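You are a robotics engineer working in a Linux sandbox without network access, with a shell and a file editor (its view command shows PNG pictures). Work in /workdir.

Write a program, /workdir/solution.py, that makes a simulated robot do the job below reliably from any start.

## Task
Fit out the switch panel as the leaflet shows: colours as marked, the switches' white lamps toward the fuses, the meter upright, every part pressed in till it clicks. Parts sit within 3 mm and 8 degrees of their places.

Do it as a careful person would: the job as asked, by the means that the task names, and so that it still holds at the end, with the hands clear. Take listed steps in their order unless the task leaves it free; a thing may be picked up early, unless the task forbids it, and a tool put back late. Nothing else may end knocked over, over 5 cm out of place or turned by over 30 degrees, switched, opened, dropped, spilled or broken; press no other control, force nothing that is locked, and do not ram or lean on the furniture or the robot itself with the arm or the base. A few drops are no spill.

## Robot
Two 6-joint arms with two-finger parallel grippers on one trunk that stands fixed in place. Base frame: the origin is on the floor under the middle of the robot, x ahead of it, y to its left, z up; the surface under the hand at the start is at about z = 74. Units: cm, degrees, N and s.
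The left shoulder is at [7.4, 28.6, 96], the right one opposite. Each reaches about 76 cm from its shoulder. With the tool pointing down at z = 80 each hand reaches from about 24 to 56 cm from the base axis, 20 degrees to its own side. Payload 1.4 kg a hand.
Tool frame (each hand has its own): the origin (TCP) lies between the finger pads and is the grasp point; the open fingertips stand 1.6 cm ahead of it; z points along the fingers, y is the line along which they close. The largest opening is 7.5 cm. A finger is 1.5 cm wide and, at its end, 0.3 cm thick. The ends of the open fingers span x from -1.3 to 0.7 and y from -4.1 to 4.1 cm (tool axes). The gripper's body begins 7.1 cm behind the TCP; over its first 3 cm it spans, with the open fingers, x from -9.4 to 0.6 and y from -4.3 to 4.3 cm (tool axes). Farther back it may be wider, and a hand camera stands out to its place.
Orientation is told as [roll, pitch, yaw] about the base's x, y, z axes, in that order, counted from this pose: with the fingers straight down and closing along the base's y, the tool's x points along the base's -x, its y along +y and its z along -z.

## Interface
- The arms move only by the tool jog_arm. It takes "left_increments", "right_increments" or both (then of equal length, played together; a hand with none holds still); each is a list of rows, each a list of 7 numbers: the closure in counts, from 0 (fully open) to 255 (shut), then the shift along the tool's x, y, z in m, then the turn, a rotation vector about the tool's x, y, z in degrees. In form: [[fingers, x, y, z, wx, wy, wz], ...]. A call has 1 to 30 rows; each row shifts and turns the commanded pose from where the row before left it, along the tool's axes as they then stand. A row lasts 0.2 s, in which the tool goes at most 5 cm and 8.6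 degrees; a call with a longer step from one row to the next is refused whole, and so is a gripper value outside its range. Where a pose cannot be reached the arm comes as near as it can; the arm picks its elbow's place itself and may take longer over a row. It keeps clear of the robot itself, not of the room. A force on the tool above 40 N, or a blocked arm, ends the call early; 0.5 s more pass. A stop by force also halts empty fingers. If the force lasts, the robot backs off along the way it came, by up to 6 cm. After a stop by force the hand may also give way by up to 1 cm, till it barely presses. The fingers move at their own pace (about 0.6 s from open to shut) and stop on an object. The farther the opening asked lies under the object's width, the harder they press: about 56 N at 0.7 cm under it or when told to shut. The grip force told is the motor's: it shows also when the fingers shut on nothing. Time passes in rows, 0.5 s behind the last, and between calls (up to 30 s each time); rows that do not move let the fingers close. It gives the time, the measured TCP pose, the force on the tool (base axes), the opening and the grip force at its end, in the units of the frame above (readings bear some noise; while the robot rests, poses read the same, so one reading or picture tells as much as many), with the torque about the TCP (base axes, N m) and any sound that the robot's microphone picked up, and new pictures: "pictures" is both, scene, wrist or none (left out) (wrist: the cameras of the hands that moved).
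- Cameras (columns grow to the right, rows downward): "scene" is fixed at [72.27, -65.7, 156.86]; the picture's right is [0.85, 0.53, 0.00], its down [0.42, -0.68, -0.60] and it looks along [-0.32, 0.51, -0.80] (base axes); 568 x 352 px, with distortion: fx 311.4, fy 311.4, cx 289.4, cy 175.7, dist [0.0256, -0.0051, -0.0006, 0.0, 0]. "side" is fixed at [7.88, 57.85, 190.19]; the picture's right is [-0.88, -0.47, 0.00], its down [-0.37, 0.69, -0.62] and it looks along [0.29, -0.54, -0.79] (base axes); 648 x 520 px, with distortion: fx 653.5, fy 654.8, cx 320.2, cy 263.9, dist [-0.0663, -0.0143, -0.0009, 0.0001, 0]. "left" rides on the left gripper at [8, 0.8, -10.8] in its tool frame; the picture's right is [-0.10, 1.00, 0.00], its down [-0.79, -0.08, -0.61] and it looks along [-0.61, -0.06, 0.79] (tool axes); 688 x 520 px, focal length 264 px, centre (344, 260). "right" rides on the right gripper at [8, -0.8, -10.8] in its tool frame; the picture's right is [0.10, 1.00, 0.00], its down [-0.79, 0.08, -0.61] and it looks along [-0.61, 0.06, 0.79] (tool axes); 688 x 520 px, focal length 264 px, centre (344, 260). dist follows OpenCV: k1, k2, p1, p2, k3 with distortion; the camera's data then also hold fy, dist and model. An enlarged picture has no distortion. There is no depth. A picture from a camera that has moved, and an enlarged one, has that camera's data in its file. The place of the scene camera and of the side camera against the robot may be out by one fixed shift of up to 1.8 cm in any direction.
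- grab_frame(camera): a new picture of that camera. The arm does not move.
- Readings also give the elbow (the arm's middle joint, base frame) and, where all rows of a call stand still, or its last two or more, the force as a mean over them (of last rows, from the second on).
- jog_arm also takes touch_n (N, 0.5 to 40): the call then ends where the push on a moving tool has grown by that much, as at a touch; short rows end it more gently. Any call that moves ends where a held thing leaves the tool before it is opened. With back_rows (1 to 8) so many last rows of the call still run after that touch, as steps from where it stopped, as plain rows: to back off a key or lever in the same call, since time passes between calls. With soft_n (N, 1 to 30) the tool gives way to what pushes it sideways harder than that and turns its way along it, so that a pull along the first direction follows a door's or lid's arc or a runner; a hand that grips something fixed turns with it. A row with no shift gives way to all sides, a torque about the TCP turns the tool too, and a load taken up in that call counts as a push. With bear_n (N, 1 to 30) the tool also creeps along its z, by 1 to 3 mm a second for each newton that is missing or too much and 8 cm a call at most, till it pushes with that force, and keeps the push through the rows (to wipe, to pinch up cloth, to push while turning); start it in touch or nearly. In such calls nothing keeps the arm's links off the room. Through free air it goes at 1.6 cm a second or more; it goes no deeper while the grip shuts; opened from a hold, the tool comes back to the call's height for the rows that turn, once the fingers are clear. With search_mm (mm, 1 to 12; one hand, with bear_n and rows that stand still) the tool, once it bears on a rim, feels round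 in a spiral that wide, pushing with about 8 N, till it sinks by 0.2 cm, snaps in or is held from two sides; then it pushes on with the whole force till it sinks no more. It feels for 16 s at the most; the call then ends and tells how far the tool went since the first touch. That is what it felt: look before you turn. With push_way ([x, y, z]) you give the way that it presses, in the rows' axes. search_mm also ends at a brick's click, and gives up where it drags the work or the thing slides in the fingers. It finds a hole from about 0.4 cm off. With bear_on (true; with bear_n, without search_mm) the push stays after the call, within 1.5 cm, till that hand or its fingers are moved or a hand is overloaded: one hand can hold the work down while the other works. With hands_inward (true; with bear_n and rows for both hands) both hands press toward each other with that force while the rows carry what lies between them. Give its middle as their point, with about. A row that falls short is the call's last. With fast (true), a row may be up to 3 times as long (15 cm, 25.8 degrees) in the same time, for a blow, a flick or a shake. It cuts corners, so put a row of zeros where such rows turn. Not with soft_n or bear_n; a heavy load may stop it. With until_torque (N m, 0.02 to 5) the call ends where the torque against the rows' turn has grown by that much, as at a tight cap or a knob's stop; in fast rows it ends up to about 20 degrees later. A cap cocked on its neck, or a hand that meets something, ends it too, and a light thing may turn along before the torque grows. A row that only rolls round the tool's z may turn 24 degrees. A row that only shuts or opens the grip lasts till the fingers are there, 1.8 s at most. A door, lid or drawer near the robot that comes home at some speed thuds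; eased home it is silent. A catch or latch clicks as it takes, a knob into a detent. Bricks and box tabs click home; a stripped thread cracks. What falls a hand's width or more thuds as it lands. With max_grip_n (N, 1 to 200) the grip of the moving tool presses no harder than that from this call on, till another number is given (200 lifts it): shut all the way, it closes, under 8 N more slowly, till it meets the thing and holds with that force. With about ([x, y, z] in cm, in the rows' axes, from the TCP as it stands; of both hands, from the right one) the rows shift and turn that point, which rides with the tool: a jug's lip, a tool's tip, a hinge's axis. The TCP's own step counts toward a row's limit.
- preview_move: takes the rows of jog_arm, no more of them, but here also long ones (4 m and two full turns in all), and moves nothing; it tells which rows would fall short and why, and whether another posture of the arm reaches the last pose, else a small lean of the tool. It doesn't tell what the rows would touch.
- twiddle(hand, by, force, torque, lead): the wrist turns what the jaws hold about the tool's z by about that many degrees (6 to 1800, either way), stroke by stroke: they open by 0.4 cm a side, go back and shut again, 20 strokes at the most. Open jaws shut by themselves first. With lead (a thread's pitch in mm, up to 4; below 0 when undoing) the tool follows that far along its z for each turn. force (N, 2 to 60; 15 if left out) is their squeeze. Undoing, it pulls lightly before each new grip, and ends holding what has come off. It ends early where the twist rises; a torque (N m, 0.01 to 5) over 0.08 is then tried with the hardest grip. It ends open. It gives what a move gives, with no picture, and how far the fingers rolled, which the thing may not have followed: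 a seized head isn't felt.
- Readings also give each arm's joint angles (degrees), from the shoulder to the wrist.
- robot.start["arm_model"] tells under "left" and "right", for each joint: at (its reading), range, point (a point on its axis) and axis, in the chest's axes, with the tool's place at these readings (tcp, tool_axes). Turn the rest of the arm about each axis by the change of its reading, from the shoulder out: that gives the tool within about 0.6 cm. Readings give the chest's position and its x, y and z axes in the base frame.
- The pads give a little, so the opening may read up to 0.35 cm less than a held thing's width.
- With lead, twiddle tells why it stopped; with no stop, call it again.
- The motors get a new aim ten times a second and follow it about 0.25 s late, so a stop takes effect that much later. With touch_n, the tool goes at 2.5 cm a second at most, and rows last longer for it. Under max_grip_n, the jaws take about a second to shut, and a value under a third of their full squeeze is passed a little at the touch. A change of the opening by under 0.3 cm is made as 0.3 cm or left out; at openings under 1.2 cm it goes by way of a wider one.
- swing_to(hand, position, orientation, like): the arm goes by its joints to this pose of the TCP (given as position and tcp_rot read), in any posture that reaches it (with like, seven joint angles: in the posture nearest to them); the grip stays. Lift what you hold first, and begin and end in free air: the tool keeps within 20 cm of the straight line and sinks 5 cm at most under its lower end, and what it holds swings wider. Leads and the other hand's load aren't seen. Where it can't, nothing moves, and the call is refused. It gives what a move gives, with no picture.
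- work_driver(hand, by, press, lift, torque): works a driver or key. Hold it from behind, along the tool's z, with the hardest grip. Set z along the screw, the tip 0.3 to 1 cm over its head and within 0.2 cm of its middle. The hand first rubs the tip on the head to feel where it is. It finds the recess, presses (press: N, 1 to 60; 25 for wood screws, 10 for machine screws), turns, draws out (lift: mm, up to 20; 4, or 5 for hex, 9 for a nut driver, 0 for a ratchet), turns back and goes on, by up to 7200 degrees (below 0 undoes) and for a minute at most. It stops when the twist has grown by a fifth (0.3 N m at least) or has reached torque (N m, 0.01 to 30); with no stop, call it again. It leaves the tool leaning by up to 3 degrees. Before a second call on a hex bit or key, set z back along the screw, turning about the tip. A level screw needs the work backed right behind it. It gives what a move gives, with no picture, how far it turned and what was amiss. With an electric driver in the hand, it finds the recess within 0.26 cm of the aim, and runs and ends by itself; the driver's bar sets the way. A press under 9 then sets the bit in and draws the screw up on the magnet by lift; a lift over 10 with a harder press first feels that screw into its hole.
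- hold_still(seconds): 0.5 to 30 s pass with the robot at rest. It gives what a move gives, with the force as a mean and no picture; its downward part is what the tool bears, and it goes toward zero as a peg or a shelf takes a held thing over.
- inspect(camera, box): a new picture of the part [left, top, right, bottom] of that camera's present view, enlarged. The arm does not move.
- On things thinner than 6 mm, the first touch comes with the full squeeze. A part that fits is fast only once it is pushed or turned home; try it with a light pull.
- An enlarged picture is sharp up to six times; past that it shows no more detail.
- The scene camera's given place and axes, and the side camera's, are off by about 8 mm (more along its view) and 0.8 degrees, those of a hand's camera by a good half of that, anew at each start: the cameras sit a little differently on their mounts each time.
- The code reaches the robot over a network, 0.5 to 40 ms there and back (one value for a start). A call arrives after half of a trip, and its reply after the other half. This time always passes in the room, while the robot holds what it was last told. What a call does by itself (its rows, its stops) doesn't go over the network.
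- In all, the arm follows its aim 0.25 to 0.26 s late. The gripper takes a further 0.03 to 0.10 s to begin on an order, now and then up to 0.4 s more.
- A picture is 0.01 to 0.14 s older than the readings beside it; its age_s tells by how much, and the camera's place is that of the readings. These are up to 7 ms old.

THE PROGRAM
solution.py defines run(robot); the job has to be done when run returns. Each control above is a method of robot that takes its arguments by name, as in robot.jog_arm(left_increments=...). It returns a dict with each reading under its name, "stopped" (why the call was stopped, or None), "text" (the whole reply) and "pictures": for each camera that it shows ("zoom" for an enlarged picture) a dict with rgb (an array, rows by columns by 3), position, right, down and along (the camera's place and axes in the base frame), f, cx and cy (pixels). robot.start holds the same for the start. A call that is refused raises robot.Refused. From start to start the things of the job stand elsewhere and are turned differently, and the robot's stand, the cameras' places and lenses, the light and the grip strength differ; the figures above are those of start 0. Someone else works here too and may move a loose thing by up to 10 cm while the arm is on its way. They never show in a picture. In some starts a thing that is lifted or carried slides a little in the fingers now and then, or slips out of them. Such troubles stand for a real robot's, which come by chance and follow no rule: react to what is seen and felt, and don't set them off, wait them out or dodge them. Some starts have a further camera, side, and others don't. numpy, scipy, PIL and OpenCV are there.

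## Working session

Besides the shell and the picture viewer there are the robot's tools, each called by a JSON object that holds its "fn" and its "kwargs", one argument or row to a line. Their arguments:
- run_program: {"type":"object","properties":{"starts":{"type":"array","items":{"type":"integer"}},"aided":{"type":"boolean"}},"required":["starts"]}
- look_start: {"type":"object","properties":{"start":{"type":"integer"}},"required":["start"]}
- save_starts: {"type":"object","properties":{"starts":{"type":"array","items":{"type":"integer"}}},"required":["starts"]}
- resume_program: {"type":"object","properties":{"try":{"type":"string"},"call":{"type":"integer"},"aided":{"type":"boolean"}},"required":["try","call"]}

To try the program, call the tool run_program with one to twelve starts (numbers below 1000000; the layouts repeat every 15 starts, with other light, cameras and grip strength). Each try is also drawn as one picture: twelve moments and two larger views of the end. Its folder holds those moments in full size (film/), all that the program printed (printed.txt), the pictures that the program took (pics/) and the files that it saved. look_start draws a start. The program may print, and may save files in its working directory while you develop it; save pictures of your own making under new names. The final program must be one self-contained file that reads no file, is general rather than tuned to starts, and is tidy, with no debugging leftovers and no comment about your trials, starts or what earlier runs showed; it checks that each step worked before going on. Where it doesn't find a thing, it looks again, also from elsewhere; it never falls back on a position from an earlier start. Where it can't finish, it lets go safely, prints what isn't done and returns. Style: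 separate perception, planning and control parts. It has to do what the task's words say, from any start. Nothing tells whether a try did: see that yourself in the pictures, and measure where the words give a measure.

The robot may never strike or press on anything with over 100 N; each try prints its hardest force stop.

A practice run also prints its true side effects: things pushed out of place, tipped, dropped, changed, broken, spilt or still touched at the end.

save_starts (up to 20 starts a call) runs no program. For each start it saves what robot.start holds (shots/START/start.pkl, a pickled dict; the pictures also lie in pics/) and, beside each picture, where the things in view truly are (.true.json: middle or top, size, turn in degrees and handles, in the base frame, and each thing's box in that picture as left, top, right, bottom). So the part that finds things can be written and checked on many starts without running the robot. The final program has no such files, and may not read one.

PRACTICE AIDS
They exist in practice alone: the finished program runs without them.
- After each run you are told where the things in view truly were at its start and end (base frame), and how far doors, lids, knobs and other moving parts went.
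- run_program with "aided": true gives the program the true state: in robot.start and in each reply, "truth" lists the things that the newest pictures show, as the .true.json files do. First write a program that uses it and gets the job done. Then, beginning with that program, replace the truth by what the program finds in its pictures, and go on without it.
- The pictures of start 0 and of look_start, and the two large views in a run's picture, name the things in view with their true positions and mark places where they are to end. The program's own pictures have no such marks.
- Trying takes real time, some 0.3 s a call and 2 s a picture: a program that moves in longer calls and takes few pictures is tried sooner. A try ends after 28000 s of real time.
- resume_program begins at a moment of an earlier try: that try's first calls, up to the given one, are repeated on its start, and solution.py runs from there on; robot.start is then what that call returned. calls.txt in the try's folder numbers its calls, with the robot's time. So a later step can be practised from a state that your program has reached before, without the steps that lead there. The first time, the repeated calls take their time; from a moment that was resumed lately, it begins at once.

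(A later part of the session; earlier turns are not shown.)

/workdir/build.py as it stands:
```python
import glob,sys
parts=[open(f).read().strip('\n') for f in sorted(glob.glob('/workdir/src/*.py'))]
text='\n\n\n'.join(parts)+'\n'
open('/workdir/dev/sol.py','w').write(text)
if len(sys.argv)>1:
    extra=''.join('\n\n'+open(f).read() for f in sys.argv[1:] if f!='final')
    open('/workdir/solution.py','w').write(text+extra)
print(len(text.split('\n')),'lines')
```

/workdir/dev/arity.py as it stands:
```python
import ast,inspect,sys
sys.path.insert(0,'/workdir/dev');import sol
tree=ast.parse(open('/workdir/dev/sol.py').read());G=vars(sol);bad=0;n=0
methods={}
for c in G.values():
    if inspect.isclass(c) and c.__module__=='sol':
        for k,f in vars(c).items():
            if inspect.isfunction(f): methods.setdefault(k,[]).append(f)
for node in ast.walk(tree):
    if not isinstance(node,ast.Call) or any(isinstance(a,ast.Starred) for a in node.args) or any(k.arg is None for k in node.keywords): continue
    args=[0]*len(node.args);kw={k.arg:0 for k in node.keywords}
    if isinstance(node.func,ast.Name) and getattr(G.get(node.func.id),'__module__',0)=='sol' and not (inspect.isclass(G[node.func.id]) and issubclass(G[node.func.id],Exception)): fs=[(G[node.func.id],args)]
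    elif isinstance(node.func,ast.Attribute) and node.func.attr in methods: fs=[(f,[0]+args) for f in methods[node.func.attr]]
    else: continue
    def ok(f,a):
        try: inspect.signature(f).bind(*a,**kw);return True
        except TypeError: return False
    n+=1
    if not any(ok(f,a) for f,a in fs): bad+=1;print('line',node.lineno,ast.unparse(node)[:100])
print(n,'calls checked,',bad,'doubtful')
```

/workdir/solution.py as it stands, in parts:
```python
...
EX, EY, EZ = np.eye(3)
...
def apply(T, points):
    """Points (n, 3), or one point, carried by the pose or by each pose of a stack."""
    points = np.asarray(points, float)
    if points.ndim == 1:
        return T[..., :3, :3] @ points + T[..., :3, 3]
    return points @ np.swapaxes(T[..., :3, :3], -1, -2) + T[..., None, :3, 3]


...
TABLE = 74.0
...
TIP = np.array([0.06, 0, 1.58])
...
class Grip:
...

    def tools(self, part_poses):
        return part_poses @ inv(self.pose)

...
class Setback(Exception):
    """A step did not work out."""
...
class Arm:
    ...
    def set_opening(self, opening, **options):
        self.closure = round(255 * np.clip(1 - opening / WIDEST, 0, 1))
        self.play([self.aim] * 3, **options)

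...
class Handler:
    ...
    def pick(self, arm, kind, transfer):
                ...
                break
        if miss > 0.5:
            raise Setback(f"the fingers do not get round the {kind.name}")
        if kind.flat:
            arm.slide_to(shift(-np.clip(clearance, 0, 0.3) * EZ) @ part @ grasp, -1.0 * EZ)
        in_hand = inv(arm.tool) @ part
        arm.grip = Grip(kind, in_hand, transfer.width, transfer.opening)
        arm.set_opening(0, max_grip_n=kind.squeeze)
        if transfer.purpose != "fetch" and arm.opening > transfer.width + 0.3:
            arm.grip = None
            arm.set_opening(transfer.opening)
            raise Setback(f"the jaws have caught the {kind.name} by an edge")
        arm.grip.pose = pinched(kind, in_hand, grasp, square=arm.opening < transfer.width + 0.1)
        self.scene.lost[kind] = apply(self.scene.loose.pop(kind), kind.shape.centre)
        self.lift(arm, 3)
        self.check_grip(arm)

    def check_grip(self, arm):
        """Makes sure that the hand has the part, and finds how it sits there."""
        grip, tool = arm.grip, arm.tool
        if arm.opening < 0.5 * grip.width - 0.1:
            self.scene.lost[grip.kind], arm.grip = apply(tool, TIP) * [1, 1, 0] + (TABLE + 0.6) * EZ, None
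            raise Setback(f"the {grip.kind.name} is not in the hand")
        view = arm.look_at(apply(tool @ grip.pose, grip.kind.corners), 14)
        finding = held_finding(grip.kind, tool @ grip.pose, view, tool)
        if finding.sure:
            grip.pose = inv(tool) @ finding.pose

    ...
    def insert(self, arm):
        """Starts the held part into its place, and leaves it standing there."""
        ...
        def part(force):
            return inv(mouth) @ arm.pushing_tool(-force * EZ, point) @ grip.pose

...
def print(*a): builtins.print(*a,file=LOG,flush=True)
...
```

```bash
cd /workdir && cp -r src src_035 && python3 - <<'EOF'
import sys;sys.path.insert(0,'/workdir/dev');from ed import *
sub('j_handling','''        if transfer.purpose != "fetch" and arm.opening > transfer.width + 0.3:
            arm.grip = None
            arm.set_opening(transfer.opening)
            raise Setback(f"the jaws have caught the {kind.name} by an edge")
''','''        too_wide = transfer.purpose != "fetch" and arm.opening > transfer.width + 0.3
        if too_wide or arm.grip.too_narrow(arm.opening):
            arm.grip = None
            arm.set_opening(transfer.opening)
            raise Setback(f"the jaws have missed the {kind.name} or caught it by an edge")
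''')
sub('j_handling','''        if arm.opening < 0.5 * grip.width - 0.1:
            self.scene.lost[grip.kind], arm.grip = apply(tool, TIP) * [1, 1, 0] + (TABLE + 0.6) * EZ, None
''','''        if grip.too_narrow(arm.opening):
            self.scene.lost[grip.kind], arm.grip = apply(tool, TIP) * [1, 1, 0] + (TABLE + 0.6) * EZ, None
            arm.set_opening(grip.opening)
''')
sub('g3_transfers','''    def tools(self, part_poses):
''','''    def too_narrow(self, opening):
        """Whether jaws that have shut this far hold nothing, or only a rim of the part."""
        return opening < 0.5 * self.width - 0.1

    def tools(self, part_poses):
''')
EOF
python3 build.py final && python3 dev/names.py && python3 dev/arity.py && cp solution.py v/solution_036_final.py && cp -r src src_036
```

```text
2885 lines
undefined []
unused []
unread attrs []
long lines 0
1005 calls checked, 0 doubtful
```

{"fn": "run_program", "kwargs": {
  "starts": [76,77,78,79,80,81,82,83,84,85,86,87]
}}

```text
start 76: the program ran to its end; ended at 2119 s after 822 calls; force stops 0; side effects: none; picture: runs/036_start76/film.png
truly, at the start (base frame, cm): yellow panel switch middle [47.5, 15.1, 75.2], turned 51.0 degrees; orange panel fuse middle [36.5, -11.0, 74.2], turned 10.0 degrees; blue panel switch middle [37.4, 2.5, 75.2], turned 81.0 degrees; red panel fuse middle [64.9, -16.9, 74.2], turned -58.0 degrees; green panel switch middle [42.1, 24.2, 75.2], turned -38.0 degrees; blue panel fuse middle [45.9, -32.1, 74.2], turned -36.0 degrees; red panel switch middle [29.5, 6.5, 75.2], turned -37.0 degrees; yellow panel fuse middle [66.7, -36.5, 74.2], turned 110.0 degrees; volt meter middle [42.1, -47.9, 75.4], turned 43.0 degrees; round power outlet middle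 [48.9, -38.5, 75.5], turned -109.0 degrees; master key middle [37.9, -27.4, 74.9], turned -133.0 degrees; fuse cover middle [62.8, 5.5, 75.2], turned -110.0 degrees; switch panel middle [48.5, -10.0, 76.4], turned -90.0 degrees; fuse block middle [57.5, -36.2, 74.8], turned -90.0 degrees
truly, at the end (base frame, cm): yellow panel switch middle [46.3, 0.5, 77.7], turned -90.0 degrees; orange panel fuse middle [52.3, 0.5, 78.9], turned 90.0 degrees; blue panel switch middle [46.3, -3.6, 77.5], turned -90.0 degrees; red panel fuse middle [52.3, -3.5, 78.9], turned 91.0 degrees; green panel switch middle [46.3, -7.5, 77.6], turned -90.0 degrees; blue panel fuse middle [52.3, -7.5, 78.8], turned 90.0 degrees; red panel switch middle [46.4, -11.6, 77.6], turned -90.0 degrees; yellow panel fuse middle [52.4, -11.5, 78.8], turned 90.0 degrees; volt meter middle [52.0, -18.8, 77.4], turned -90.0 degrees; round power outlet middle [46.4, -20.6, 77.3], turned -30.0 degrees; master key middle [46.4, -15.8, 78.1], turned 90.0 degrees; fuse cover middle [52.3, -5.5, 79.0], turned -90.0 degrees
All parts are in the panel and pressed home.

start 77: the program ran to its end; ended at 2405 s after 931 calls; force stops 0; side effects: none; picture: runs/036_start77/film.png
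truly, at the start (base frame, cm): yellow panel switch middle [56.7, 5.5, 75.2], turned -40.0 degrees; orange panel fuse middle [48.7, -61.4, 74.2], turned -22.0 degrees; blue panel switch middle [48.2, 4.8, 75.2], turned 83.0 degrees; red panel fuse middle [28.9, -30.5, 74.2], turned 55.0 degrees; green panel switch middle [65.3, -11.8, 75.2], turned 14.0 degrees; blue panel fuse middle [67.0, -17.6, 74.2], turned -96.0 degrees; red panel switch middle [55.2, 18.1, 75.2], turned -148.0 degrees; yellow panel fuse middle [34.0, -41.6, 74.2], turned 137.0 degrees; volt meter middle [40.0, -56.1, 75.4], turned 45.0 degrees; round power outlet middle [48.5, -38.7, 75.5], turned -19.0 degrees; master key middle [62.1, -25.3, 74.9], turned 123.0 degrees; fuse cover middle [63.2, 0.7, 75.2], turned -98.0 degrees; switch panel middle [48.5, -15.0, 76.4], turned -90.0 degrees; fuse block middle [57.5, -41.2, 74.8], turned -90.0 degrees
truly, at the end (base frame, cm): yellow panel switch middle [46.5, -4.5, 77.5], turned -90.0 degrees; orange panel fuse middle [52.5, -4.5, 78.8], turned 90.0 degrees; blue panel switch middle [46.5, -8.5, 77.6], turned -90.0 degrees; red panel fuse middle [52.5, -8.6, 78.8], turned 89.0 degrees; green panel switch middle [46.5, -12.5, 77.6], turned -91.0 degrees; blue panel fuse middle [52.5, -12.6, 78.8], turned 90.0 degrees; red panel switch middle [46.5, -16.5, 77.6], turned -90.0 degrees; yellow panel fuse middle [52.5, -16.6, 78.8], turned 90.0 degrees; volt meter middle [52.1, -23.9, 77.4], turned -90.0 degrees; round power outlet middle [46.5, -25.6, 77.3], turned 77.0 degrees; master key middle [46.5, -20.8, 78.1], turned 90.0 degrees; fuse cover middle [52.5, -10.5, 79.0], turned -90.0 degrees
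Setback: stopped in row 5 (right hand): the held thing left the tool; the commanded pose is now the measured one
Setback: the fuse cover is not in the hand
All parts are in the panel and pressed home.

start 78: the program ran to its end; ended at 2250 s after 889 calls; force stops 0; side effects: none; picture: runs/036_start78/film.png
truly, at the start (base frame, cm): yellow panel switch middle [34.9, 12.2, 75.2], turned 144.0 degrees; orange panel fuse middle [69.6, -35.0, 74.2], turned -89.0 degrees; blue panel switch middle [49.2, 17.3, 75.2], turned 105.0 degrees; red panel fuse middle [63.4, -9.0, 74.2], turned 88.0 degrees; green panel switch middle [45.4, 30.1, 75.2], turned -91.0 degrees; blue panel fuse middle [51.3, -38.1, 74.2], turned -151.0 degrees; red panel switch middle [57.1, 16.4, 75.2], turned -46.0 degrees; yellow panel fuse middle [63.9, -32.8, 74.2], turned -15.0 degrees; volt meter middle [44.0, -49.8, 75.4], turned -115.0 degrees; round power outlet middle [40.3, -31.0, 75.5], turned 128.0 degrees; master key middle [65.3, -25.8, 74.9], turned -114.0 degrees; fuse cover middle [62.2, 2.0, 75.2], turned 116.0 degrees; switch panel middle [48.5, -10.0, 76.4], turned -90.0 degrees; fuse block middle [57.5, -36.2, 74.8], turned -90.0 degrees
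truly, at the end (base frame, cm): yellow panel switch middle [46.5, 0.4, 77.6], turned -90.0 degrees; orange panel fuse middle [52.5, 0.4, 78.8], turned 90.0 degrees; blue panel switch middle [46.5, -3.6, 77.6], turned -90.0 degrees; red panel fuse middle [52.5, -3.6, 78.8], turned 90.0 degrees; green panel switch middle [46.5, -7.6, 77.6], turned -90.0 degrees; blue panel fuse middle [52.5, -7.6, 78.8], turned 90.0 degrees; red panel switch middle [46.5, -11.6, 77.6], turned -90.0 degrees; yellow panel fuse middle [52.5, -11.6, 78.8], turned 90.0 degrees; volt meter middle [52.1, -18.9, 77.4], turned -90.0 degrees; round power outlet middle [46.4, -20.7, 77.4], turned 176.0 degrees; master key middle [46.5, -15.9, 78.1], turned 90.0 degrees; fuse cover middle [52.5, -5.6, 79.0], turned 90.0 degrees
Setback: stopped in row 9 (left hand): the held thing left the tool; the commanded pose is now the measured one
Setback: the fuse cover is not in the hand
All parts are in the panel and pressed home.

start 79: the program ran to its end; ended at 3360 s after 1260 calls; force stops 0; side effects: none; picture: runs/036_start79/film.png
truly, at the start (base frame, cm): yellow panel switch middle [33.3, 17.5, 75.2], turned -158.0 degrees; orange panel fuse middle [53.8, -33.8, 74.2], turned 161.0 degrees; blue panel switch middle [70.3, 35.8, 75.2], turned -164.0 degrees; red panel fuse middle [51.0, -24.6, 74.2], turned -85.0 degrees; green panel switch middle [56.4, 26.0, 75.2], turned -107.0 degrees; blue panel fuse middle [75.3, -29.1, 74.2], turned -145.0 degrees; red panel switch middle [43.7, 29.0, 75.2], turned 136.0 degrees; yellow panel fuse middle [70.2, -20.5, 74.2], turned 34.0 degrees; volt meter middle [65.4, -1.8, 75.4], turned -130.0 degrees; round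 power outlet middle [41.1, -2.8, 75.5], turned 147.0 degrees; master key middle [61.8, -39.7, 74.9], turned -40.0 degrees; fuse cover middle [70.0, 15.7, 75.2], turned 96.0 degrees; switch panel middle [53.5, 5.0, 76.4], turned -90.0 degrees
truly, at the end (base frame, cm): yellow panel switch middle [51.4, 15.6, 77.6], turned -90.0 degrees; orange panel fuse middle [57.4, 15.6, 78.8], turned 89.0 degrees; blue panel switch middle [51.4, 11.6, 77.6], turned -90.0 degrees; red panel fuse middle [57.4, 11.6, 78.8], turned 90.0 degrees; green panel switch middle [51.5, 7.6, 77.5], turned -90.0 degrees; blue panel fuse middle [57.5, 7.6, 78.8], turned 91.0 degrees; red panel switch middle [51.5, 3.6, 77.6], turned -90.0 degrees; yellow panel fuse middle [57.5, 3.6, 78.8], turned 91.0 degrees; volt meter middle [57.1, -3.8, 77.4], turned -90.0 degrees; round power outlet middle [51.5, -5.5, 77.3], turned 22.0 degrees; master key middle [51.5, -0.7, 78.1], turned 90.0 degrees; fuse cover middle [57.4, 9.6, 79.0], turned -90.0 degrees
Setback: the orange fuse is not where it was
Setback: stopped in row 2 (right hand): the held thing left the tool; the commanded pose is now the measured one
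Setback: the jaws have missed the yellow fuse or caught it by an edge
Setback: the fuse cover is not where it was
All parts are in the panel and pressed home.

start 80: the program ran to its end; ended at 2985 s after 1168 calls; force stops 0; side effects: none; picture: runs/036_start80/film.png
truly, at the start (base frame, cm): yellow panel switch middle [36.2, 30.2, 75.2], turned -84.0 degrees; orange panel fuse middle [36.7, -14.9, 74.2], turned 42.0 degrees; blue panel switch middle [47.4, 36.0, 75.2], turned -45.0 degrees; red panel fuse middle [57.1, 13.2, 74.2], turned -83.0 degrees; green panel switch middle [62.1, 24.6, 75.2], turned 60.0 degrees; blue panel fuse middle [35.5, 11.5, 74.2], turned 28.0 degrees; red panel switch middle [62.4, 11.7, 75.2], turned 146.0 degrees; yellow panel fuse middle [77.2, -15.2, 74.2], turned -108.0 degrees; volt meter middle [32.8, -3.5, 75.4], turned -125.0 degrees; round power outlet middle [43.9, -29.1, 75.5], turned -79.0 degrees; master key middle [61.4, -1.8, 74.9], turned -55.0 degrees; fuse cover middle [60.5, 44.0, 75.2], turned 119.0 degrees; switch panel middle [48.5, 10.0, 76.4], turned -90.0 degrees; fuse block middle [57.5, -16.2, 74.8], turned -90.0 degrees
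truly, at the end (base frame, cm): yellow panel switch middle [45.9, 20.7, 77.5], turned -89.0 degrees; orange panel fuse middle [51.8, 20.8, 78.9], turned 92.0 degrees; blue panel switch middle [46.0, 16.7, 77.5], turned -88.0 degrees; red panel fuse middle [51.9, 16.8, 78.8], turned 91.0 degrees; green panel switch middle [46.1, 12.7, 77.5], turned -89.0 degrees; blue panel fuse middle [52.0, 12.8, 78.8], turned 91.0 degrees; red panel switch middle [46.2, 8.7, 77.5], turned -88.0 degrees; yellow panel fuse middle [52.1, 8.8, 78.8], turned 92.0 degrees; volt meter middle [51.9, 1.6, 77.4], turned -89.0 degrees; round power outlet middle [46.4, -0.4, 77.3], turned -9.0 degrees; master key middle [46.3, 4.4, 78.1], turned 91.0 degrees; fuse cover middle [52.0, 14.8, 79.0], turned -89.0 degrees
Setback: there is no free way
Setback: there is no free way
Setback: the fuse cover is not where it was
Setback: the fingers do not get round the fuse cover
Setback: the jaws have missed the yellow switch or caught it by an edge
Setback: the jaws have missed the blue switch or caught it by an edge
Setback: the jaws have missed the red switch or caught it by an edge
Setback: the jaws have missed the red switch or caught it by an edge
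All parts are in the panel and pressed home.

start 81: the program ran to its end; ended at 2556 s after 987 calls; force stops 0; side effects: none; picture: runs/036_start81/film.png
truly, at the start (base frame, cm): yellow panel switch middle [62.1, 14.5, 75.2], turned 10.0 degrees; orange panel fuse middle [64.2, -14.5, 74.2], turned -45.0 degrees; blue panel switch middle [36.2, 9.5, 75.2], turned 144.0 degrees; red panel fuse middle [37.8, -39.9, 74.2], turned 127.0 degrees; green panel switch middle [63.8, -25.5, 75.2], turned 142.0 degrees; blue panel fuse middle [65.0, -44.1, 74.2], turned 6.0 degrees; red panel switch middle [52.5, 9.7, 75.2], turned -30.0 degrees; yellow panel fuse middle [69.1, -56.1, 74.2], turned -154.0 degrees; volt meter middle [33.0, -26.1, 75.4], turned 143.0 degrees; round power outlet middle [49.1, -52.5, 75.5], turned -15.0 degrees; master key middle [36.5, -46.8, 74.9], turned -25.0 degrees; fuse cover middle [62.2, -1.7, 75.2], turned -102.0 degrees; switch panel middle [48.5, -15.0, 76.4], turned -90.0 degrees; fuse block middle [57.5, -41.2, 74.8], turned -90.0 degrees
truly, at the end (base frame, cm): yellow panel switch middle [45.3, -4.4, 77.5], turned -87.0 degrees; orange panel fuse middle [51.3, -4.1, 78.8], turned 92.0 degrees; blue panel switch middle [45.5, -8.4, 77.5], turned -87.0 degrees; red panel fuse middle [51.5, -8.1, 78.8], turned 93.0 degrees; green panel switch middle [45.7, -12.4, 77.6], turned -87.0 degrees; blue panel fuse middle [51.7, -12.1, 78.8], turned -88.0 degrees; red panel switch middle [45.9, -16.4, 77.6], turned -87.0 degrees; yellow panel fuse middle [51.9, -16.1, 78.8], turned 93.0 degrees; volt meter middle [51.9, -23.4, 77.4], turned -87.0 degrees; round power outlet middle [46.3, -25.5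, 77.3], turned 86.0 degrees; master key middle [46.2, -20.7, 78.1], turned 92.0 degrees; fuse cover middle [51.6, -10.1, 79.0], turned -87.0 degrees; fuse block middle [57.5, -41.2, 74.8], turned -90.0 degrees
Setback: stopped in row 1 (right hand): the held thing left the tool; the commanded pose is now the measured one
Setback: the blue fuse does not stand in its place
All parts are in the panel and pressed home.

start 82: the program ran to its end; ended at 2305 s after 902 calls; force stops 0; side effects: none; picture: runs/036_start82/film.png
truly, at the start (base frame, cm): yellow panel switch middle [49.7, 20.0, 75.2], turned -4.0 degrees; orange panel fuse middle [34.7, -14.9, 74.2], turned 170.0 degrees; blue panel switch middle [64.2, -4.9, 75.2], turned 22.0 degrees; red panel fuse middle [58.1, 0.0, 74.2], turned -11.0 degrees; green panel switch middle [28.8, 17.0, 75.2], turned 133.0 degrees; blue panel fuse middle [65.1, -13.0, 74.2], turned 56.0 degrees; red panel switch middle [54.3, 14.2, 75.2], turned 90.0 degrees; yellow panel fuse middle [37.4, -20.7, 74.2], turned -63.0 degrees; volt meter middle [64.5, -31.3, 75.4], turned -180.0 degrees; round power outlet middle [32.4, -36.9, 75.5], turned -83.0 degrees; master key middle [49.2, -29.9, 74.9], turned 14.0 degrees; fuse cover middle [60.4, 29.7, 75.2], turned -96.0 degrees; switch panel middle [48.5, -5.0, 76.4], turned -90.0 degrees
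truly, at the end (base frame, cm): yellow panel switch middle [46.4, 5.5, 77.6], turned -90.0 degrees; orange panel fuse middle [52.4, 5.5, 78.8], turned 91.0 degrees; blue panel switch middle [46.4, 1.5, 77.6], turned -90.0 degrees; red panel fuse middle [52.4, 1.5, 78.8], turned 90.0 degrees; green panel switch middle [46.4, -2.5, 77.6], turned -90.0 degrees; blue panel fuse middle [52.4, -2.5, 78.8], turned 91.0 degrees; red panel switch middle [46.5, -6.5, 77.5], turned -90.0 degrees; yellow panel fuse middle [52.5, -6.5, 78.8], turned 90.0 degrees; volt meter middle [52.1, -13.8, 77.4], turned -90.0 degrees; round power outlet middle [46.5, -15.6, 77.3], turned 24.0 degrees; master key middle [46.5, -10.9, 78.1], turned 90.0 degrees; fuse cover middle [52.4, -0.5, 79.0], turned -90.0 degrees
Setback: the orange fuse is not where it was
All parts are in the panel and pressed home.

start 83: the program ran to its end; ended at 2185 s after 859 calls; force stops 1, the hardest at 40 N; side effects: none; picture: runs/036_start83/film.png
truly, at the start (base frame, cm): yellow panel switch middle [54.7, 16.7, 75.2], turned -10.0 degrees; orange panel fuse middle [67.0, -18.0, 74.2], turned -142.0 degrees; blue panel switch middle [49.8, 7.1, 75.2], turned 44.0 degrees; red panel fuse middle [43.2, -37.6, 74.2], turned -180.0 degrees; green panel switch middle [42.5, 20.5, 75.2], turned -76.0 degrees; blue panel fuse middle [49.0, -52.6, 74.2], turned 49.0 degrees; red panel switch middle [39.1, 4.0, 75.2], turned -42.0 degrees; yellow panel fuse middle [62.5, -36.1, 74.2], turned 93.0 degrees; volt meter middle [62.4, -3.2, 75.4], turned -34.0 degrees; round power outlet middle [48.2, -38.1, 75.5], turned 71.0 degrees; master key middle [27.8, -25.1, 74.9],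 turned -29.0 degrees; fuse cover middle [62.1, 12.4, 75.2], turned -97.0 degrees; switch panel middle [48.5, -15.0, 76.4], turned -90.0 degrees; fuse block middle [57.5, -41.2, 74.8], turned -90.0 degrees
truly, at the end (base frame, cm): yellow panel switch middle [46.5, -4.6, 77.6], turned -90.0 degrees; orange panel fuse middle [52.5, -4.6, 78.8], turned 90.0 degrees; blue panel switch middle [46.4, -8.6, 77.6], turned -90.0 degrees; red panel fuse middle [52.4, -8.6, 78.8], turned 90.0 degrees; green panel switch middle [46.4, -12.6, 77.6], turned -90.0 degrees; blue panel fuse middle [52.4, -12.6, 78.8], turned 89.0 degrees; red panel switch middle [46.4, -16.6, 77.6], turned -90.0 degrees; yellow panel fuse middle [52.4, -16.6, 78.8], turned 89.0 degrees; volt meter middle [52.0, -23.9, 77.4], turned -90.0 degrees; round power outlet middle [46.4, -25.7, 77.3], turned 45.0 degrees; master key middle [46.4, -20.9, 78.1], turned 90.0 degrees; fuse cover middle [52.4, -10.6, 79.0], turned -90.0 degrees
All parts are in the panel and pressed home.

start 84: the program ran to its end; ended at 2258 s after 890 calls; force stops 1, the hardest at 40 N; side effects: none; picture: runs/036_start84/film.png
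truly, at the start (base frame, cm): yellow panel switch middle [41.5, 6.9, 75.2], turned -94.0 degrees; orange panel fuse middle [67.0, -14.8, 74.2], turned -77.0 degrees; blue panel switch middle [57.7, 19.4, 75.2], turned -82.0 degrees; red panel fuse middle [62.0, -30.5, 74.2], turned -58.0 degrees; green panel switch middle [39.3, 17.0, 75.2], turned 68.0 degrees; blue panel fuse middle [65.4, -19.0, 74.2], turned -104.0 degrees; red panel switch middle [74.5, 5.9, 75.2], turned 106.0 degrees; yellow panel fuse middle [37.4, -25.2, 74.2], turned 17.0 degrees; volt meter middle [35.8, -44.3, 75.4], turned -71.0 degrees; round power outlet middle [39.8, -37.1, 75.5], turned 72.0 degrees; master key middle [52.1, -47.2, 75.1], turned 37.0 degrees; fuse cover middle [58.7, 5.7, 75.2], turned -21.0 degrees; switch panel middle [48.5, -15.0, 76.4], turned -90.0 degrees; fuse block middle [55.9, -45.4, 74.8], turned -82.0 degrees
truly, at the end (base frame, cm): yellow panel switch middle [46.5, -4.5, 77.6], turned -90.0 degrees; orange panel fuse middle [52.5, -4.5, 78.9], turned 90.0 degrees; blue panel switch middle [46.5, -8.5, 77.6], turned -90.0 degrees; red panel fuse middle [52.5, -8.5, 78.8], turned 90.0 degrees; green panel switch middle [46.5, -12.5, 77.6], turned -90.0 degrees; blue panel fuse middle [52.5, -12.5, 78.8], turned 90.0 degrees; red panel switch middle [46.4, -16.5, 77.6], turned -90.0 degrees; yellow panel fuse middle [52.4, -16.5, 78.8], turned 90.0 degrees; volt meter middle [52.0, -23.8, 77.4], turned -90.0 degrees; round power outlet middle [46.4, -25.6, 77.3], turned 138.0 degrees; master key middle [46.5, -20.8, 78.1], turned 90.0 degrees; fuse cover middle [52.5, -10.5, 79.0], turned -90.0 degrees
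All parts are in the panel and pressed home.

start 85: the program ran to its end; ended at 2325 s after 923 calls; force stops 0; side effects: none; picture: runs/036_start85/film.png
truly, at the start (base frame, cm): yellow panel switch middle [46.9, 4.5, 75.2], turned -31.0 degrees; orange panel fuse middle [76.6, -38.5, 74.2], turned 4.0 degrees; blue panel switch middle [64.0, -16.1, 75.2], turned -42.0 degrees; red panel fuse middle [67.9, -40.9, 74.2], turned -119.0 degrees; green panel switch middle [63.7, -9.0, 75.2], turned -31.0 degrees; blue panel fuse middle [61.5, -23.7, 74.2], turned -165.0 degrees; red panel switch middle [40.8, 21.1, 75.2], turned 117.0 degrees; yellow panel fuse middle [32.7, -24.4, 74.2], turned -83.0 degrees; volt meter middle [41.6, -52.4, 75.4], turned 156.0 degrees; round power outlet middle [42.6, -59.4, 75.5], turned 20.0 degrees; master key middle [44.0, -39.3, 74.9], turned -36.0 degrees; fuse cover middle [65.5, 15.0, 75.2], turned -163.0 degrees; switch panel middle [48.5, -15.0, 76.4], turned -90.0 degrees; fuse block middle [57.5, -41.2, 74.8], turned -90.0 degrees
truly, at the end (base frame, cm): yellow panel switch middle [46.5, -4.5, 77.6], turned -90.0 degrees; orange panel fuse middle [52.5, -4.5, 78.8], turned 90.0 degrees; blue panel switch middle [46.5, -8.5, 77.6], turned -90.0 degrees; red panel fuse middle [52.5, -8.5, 78.8], turned 90.0 degrees; green panel switch middle [46.5, -12.5, 77.6], turned -90.0 degrees; blue panel fuse middle [52.5, -12.5, 78.9], turned 90.0 degrees; red panel switch middle [46.5, -16.5, 77.5], turned -90.0 degrees; yellow panel fuse middle [52.5, -16.5, 78.8], turned 91.0 degrees; volt meter middle [52.1, -23.8, 77.4], turned -90.0 degrees; round power outlet middle [46.5, -25.6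, 77.3], turned 100.0 degrees; master key middle [46.5, -20.8, 78.1], turned 90.0 degrees; fuse cover middle [52.5, -10.5, 79.0], turned 90.0 degrees
Setback: the fingers do not get round the green switch
All parts are in the panel and pressed home.

start 86: the program ran to its end; ended at 2200 s after 872 calls; force stops 1, the hardest at 40 N; side effects: none; picture: runs/036_start86/film.png
truly, at the start (base frame, cm): yellow panel switch middle [65.1, -8.1, 75.2], turned 52.0 degrees; orange panel fuse middle [53.1, -47.9, 74.2], turned -72.0 degrees; blue panel switch middle [33.8, 3.8, 75.2], turned -166.0 degrees; red panel fuse middle [61.0, -20.4, 74.2], turned -88.0 degrees; green panel switch middle [36.9, 12.2, 75.2], turned 119.0 degrees; blue panel fuse middle [32.7, -25.5, 74.2], turned 134.0 degrees; red panel switch middle [30.1, 18.6, 75.2], turned -164.0 degrees; yellow panel fuse middle [62.3, -33.4, 74.2], turned -48.0 degrees; volt meter middle [48.5, -39.8, 75.4], turned -95.0 degrees; round power outlet middle [46.0, -30.2, 75.5], turned 144.0 degrees; master key middle [41.0, -40.3, 74.9], turned -13.0 degrees; fuse cover middle [64.5, 9.4, 75.2], turned 179.0 degrees; switch panel middle [48.5, -10.0, 76.4], turned -90.0 degrees; fuse block middle [57.5, -36.2, 74.8], turned -90.0 degrees
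truly, at the end (base frame, cm): yellow panel switch middle [46.5, 0.5, 77.6], turned -90.0 degrees; orange panel fuse middle [52.5, 0.5, 78.8], turned 90.0 degrees; blue panel switch middle [46.5, -3.5, 77.6], turned -90.0 degrees; red panel fuse middle [52.5, -3.5, 78.8], turned 90.0 degrees; green panel switch middle [46.5, -7.5, 77.5], turned -90.0 degrees; blue panel fuse middle [52.5, -7.5, 78.8], turned 89.0 degrees; red panel switch middle [46.5, -11.5, 77.5], turned -90.0 degrees; yellow panel fuse middle [52.5, -11.5, 78.8], turned 90.0 degrees; volt meter middle [52.2, -18.8, 77.4], turned -90.0 degrees; round power outlet middle [46.6, -20.6, 77.3], turned 151.0 degrees; master key middle [46.6, -15.8, 78.1], turned 90.0 degrees; fuse cover middle [52.5, -5.5, 79.0], turned 90.0 degrees
Setback: the blue switch is not where it was
All parts are in the panel and pressed home.

start 87: the program ran to its end; ended at 2403 s after 926 calls; force stops 0; side effects: none; picture: runs/036_start87/film.png
truly, at the start (base frame, cm): yellow panel switch middle [45.0, 35.9, 75.2], turned -96.0 degrees; orange panel fuse middle [75.1, -23.1, 74.2], turned -43.0 degrees; blue panel switch middle [34.2, 9.4, 75.2], turned -107.0 degrees; red panel fuse middle [46.3, -21.5, 74.2], turned -130.0 degrees; green panel switch middle [38.1, 18.5, 75.2], turned 63.0 degrees; blue panel fuse middle [42.3, -33.2, 74.2], turned -174.0 degrees; red panel switch middle [60.8, 8.7, 75.2], turned 68.0 degrees; yellow panel fuse middle [50.8, -35.9, 74.2], turned 122.0 degrees; volt meter middle [64.3, -0.2, 75.4], turned 28.0 degrees; round power outlet middle [32.1, -17.8, 75.5], turned 0.0 degrees; master key middle [59.0, -7.1, 74.9], turned -152.0 degrees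; fuse cover middle [57.2, 24.5, 75.2], turned -18.0 degrees; switch panel middle [48.5, 0.0, 76.4], turned -90.0 degrees; fuse block middle [57.5, -26.2, 74.8], turned -90.0 degrees
truly, at the end (base frame, cm): yellow panel switch middle [46.3, 10.5, 77.5], turned -89.0 degrees; orange panel fuse middle [52.3, 10.6, 78.8], turned 90.0 degrees; blue panel switch middle [46.3, 6.5, 77.5], turned -89.0 degrees; red panel fuse middle [52.3, 6.6, 78.8], turned 91.0 degrees; green panel switch middle [46.4, 2.5, 77.5], turned -89.0 degrees; blue panel fuse middle [52.4, 2.6, 78.8], turned 91.0 degrees; red panel switch middle [46.4, -1.5, 77.5], turned -89.0 degrees; yellow panel fuse middle [52.4, -1.4, 78.8], turned 91.0 degrees; volt meter middle [52.1, -8.7, 77.4], turned -89.0 degrees; round power outlet middle [46.5, -10.6, 77.3], turned -17.0 degrees; master key middle [46.5, -5.8, 78.1], turned 91.0 degrees; fuse cover middle [52.3, 4.6, 79.0], turned -89.0 degrees
Setback: a pose is out of reach
Setback: a pose is out of reach
Setback: a pose is out of reach
All parts are in the panel and pressed home.
```

```bash
cd /workdir && cmp solution.py v/solution_036_final.py && echo "same as run 036"
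ls runs/036_start81 | head -20; echo; grep -n "open(\|pickle\|imwrite\|truth\|import \|print(" solution.py; echo; grep -n -i "trial\|start [0-9]\|run [0-9]\|debug\|todo\|earlier run" solution.py; sed -n 1,32p solution.py
cat > /tmp/chk.py <<'EOF'
import numpy as np
# true end places (x, y) of run 036, in the order of the report
E={76:"46.3 .5 52.3 .5 46.3 -3.6 52.3 -3.5 46.3 -7.5 52.3 -7.5 46.4 -11.6 52.4 -11.5 52.0 -18.8 46.4 -20.6 46.4 -15.8 52.3 -5.5",
77:"46.5 -4.5 52.5 -4.5 46.5 -8.5 52.5 -8.6 46.5 -12.5 52.5 -12.6 46.5 -16.5 52.5 -16.6 52.1 -23.9 46.5 -25.6 46.5 -20.8 52.5 -10.5",
78:"46.5 .4 52.5 .4 46.5 -3.6 52.5 -3.6 46.5 -7.6 52.5 -7.6 46.5 -11.6 52.5 -11.6 52.1 -18.9 46.4 -20.7 46.5 -15.9 52.5 -5.6",
79:"51.4 15.6 57.4 15.6 51.4 11.6 57.4 11.6 51.5 7.6 57.5 7.6 51.5 3.6 57.5 3.6 57.1 -3.8 51.5 -5.5 51.5 -.7 57.4 9.6",
80:"45.9 20.7 51.8 20.8 46.0 16.7 51.9 16.8 46.1 12.7 52.0 12.8 46.2 8.7 52.1 8.8 51.9 1.6 46.4 -.4 46.3 4.4 52.0 14.8",
81:"45.3 -4.4 51.3 -4.1 45.5 -8.4 51.5 -8.1 45.7 -12.4 51.7 -12.1 45.9 -16.4 51.9 -16.1 51.9 -23.4 46.3 -25.5 46.2 -20.7 51.6 -10.1",
82:"46.4 5.5 52.4 5.5 46.4 1.5 52.4 1.5 46.4 -2.5 52.4 -2.5 46.5 -6.5 52.5 -6.5 52.1 -13.8 46.5 -15.6 46.5 -10.9 52.4 -.5",
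83:"46.5 -4.6 52.5 -4.6 46.4 -8.6 52.4 -8.6 46.4 -12.6 52.4 -12.6 46.4 -16.6 52.4 -16.6 52.0 -23.9 46.4 -25.7 46.4 -20.9 52.4 -10.6",
84:"46.5 -4.5 52.5 -4.5 46.5 -8.5 52.5 -8.5 46.5 -12.5 52.5 -12.5 46.4 -16.5 52.4 -16.5 52.0 -23.8 46.4 -25.6 46.5 -20.8 52.5 -10.5",
85:"46.5 -4.5 52.5 -4.5 46.5 -8.5 52.5 -8.5 46.5 -12.5 52.5 -12.5 46.5 -16.5 52.5 -16.5 52.1 -23.8 46.5 -25.6 46.5 -20.8 52.5 -10.5",
86:"46.5 .5 52.5 .5 46.5 -3.5 52.5 -3.5 46.5 -7.5 52.5 -7.5 46.5 -11.5 52.5 -11.5 52.2 -18.8 46.6 -20.6 46.6 -15.8 52.5 -5.5",
87:"46.3 10.5 52.3 10.6 46.3 6.5 52.3 6.6 46.4 2.5 52.4 2.6 46.4 -1.5 52.4 -1.4 52.1 -8.7 46.5 -10.6 46.5 -5.8 52.3 4.6"}
P0={76:(48.5,-10),77:(48.5,-15),78:(48.5,-10),79:(53.5,5),80:(48.5,10),81:(48.5,-15),82:(48.5,-5),83:(48.5,-15),84:(48.5,-15),85:(48.5,-15),86:(48.5,-10),87:(48.5,0)}
L=np.array([complex(x,y) for x in(-10.5,-6.5,-2.5,1.5) for y in(-2,4)]+[8.8+3.6j,10.6-2j,5.8-2j,-4.5+4j])
for s,t in E.items():
    a=np.array(t.split(),float);z=a[::2]+1j*a[1::2];r=np.sum((z-z.mean())*np.conj(L-L.mean()));r/=abs(r);c=z.mean()-r*L.mean()
    print(s,'worst part off its place %.1f mm'%(10*abs(z-c-r*L).max()),'| panel moved %.1f cm, turned %.1f deg'%(abs(c-complex(*P0[s])),np.degrees(np.angle(r))+90))
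EOF
python3 /tmp/chk.py
```

```text
same as run 036
calls.txt
film
film.png
pics
printed.txt
solution.py

7:import copy
8:import functools
9:import itertools
11:import cv2
12:import numpy as np
13:from scipy.linalg import block_diag
14:from scipy.ndimage import gaussian_filter1d
15:from scipy.optimize import least_squares
16:from scipy.spatial import ConvexHull
17:from scipy.spatial.transform import Rotation
2108:            print(f"The {self.hand} arm keeps its aim: {refusal}")
2407:                print(f"A viewpoint is left out: {setback}")
2783:            print(f"Setback: {trouble}")
2882:        print("Not done: " + ", ".join(kind.name for kind in left_over))
2884:        print("All parts are in the panel and pressed home.")

"""Fits out the switch panel: fuses, fuse cover, switches, volt meter, power outlet, master key.

Units are cm, degrees and N. Poses are 4x4 matrices; most helpers also take stacks of them.
The file has these parts: geometry, the arms' kinematics, models of the things, perception,
planning, control, and the job itself.
"""
import copy
import functools
import itertools

import cv2
import numpy as np
from scipy.linalg import block_diag
from scipy.ndimage import gaussian_filter1d
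from scipy.optimize import least_squares
from scipy.spatial import ConvexHull
from scipy.spatial.transform import Rotation

# =============================================================================================
# Geometry
# =============================================================================================

EX, EY, EZ = np.eye(3)


def unit(v):
    v = np.asarray(v, float)
    return v / np.maximum(np.linalg.norm(v, axis=-1, keepdims=True), 1e-12)


def rot(vector):
    """Rotation matrices of rotation vectors in degrees."""
76 worst part off its place 0.8 mm | panel moved 0.2 cm, turned 0.4 deg
77 worst part off its place 0.6 mm | panel moved 0.0 cm, turned -0.1 deg
78 worst part off its place 0.7 mm | panel moved 0.1 cm, turned -0.1 deg
79 worst part off its place 1.0 mm | panel moved 0.1 cm, turned 0.3 deg
80 worst part off its place 0.8 mm | panel moved 0.5 cm, turned 1.4 deg
81 worst part off its place 0.7 mm | panel moved 0.7 cm, turned 2.9 deg
82 worst part off its place 0.8 mm | panel moved 0.1 cm, turned 0.3 deg
83 worst part off its place 0.6 mm | panel moved 0.1 cm, turned -0.2 deg
84 worst part off its place 0.6 mm | panel moved 0.0 cm, turned -0.2 deg
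85 worst part off its place 0.0 mm | panel moved 0.0 cm, turned 0.0 deg
86 worst part off its place 0.5 mm | panel moved 0.0 cm, turned 0.3 deg
87 worst part off its place 0.5 mm | panel moved 0.1 cm, turned 0.7 deg
```

View /workdir/runs/036_start81/film.png

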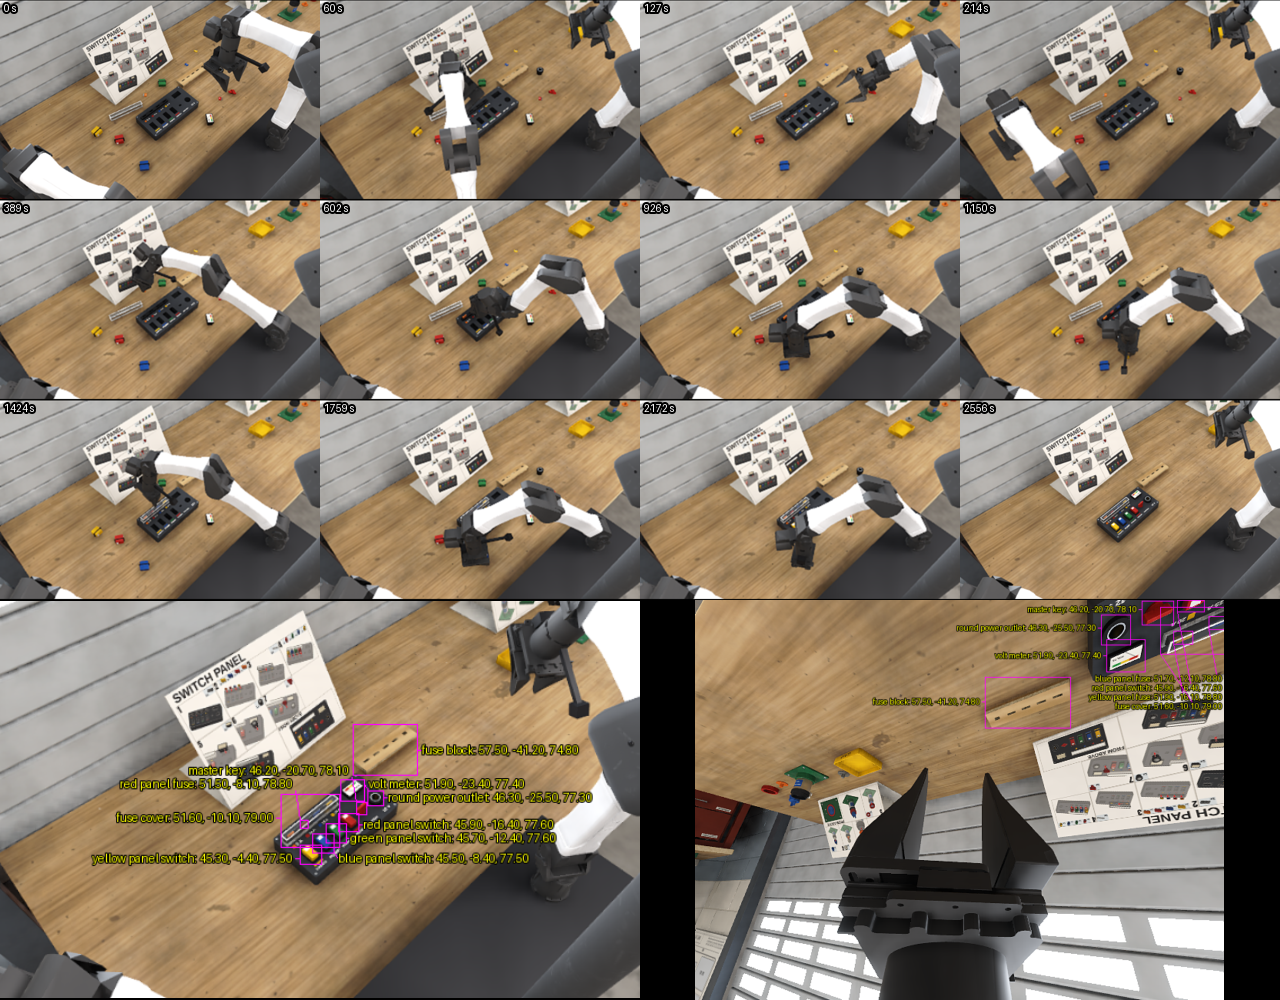

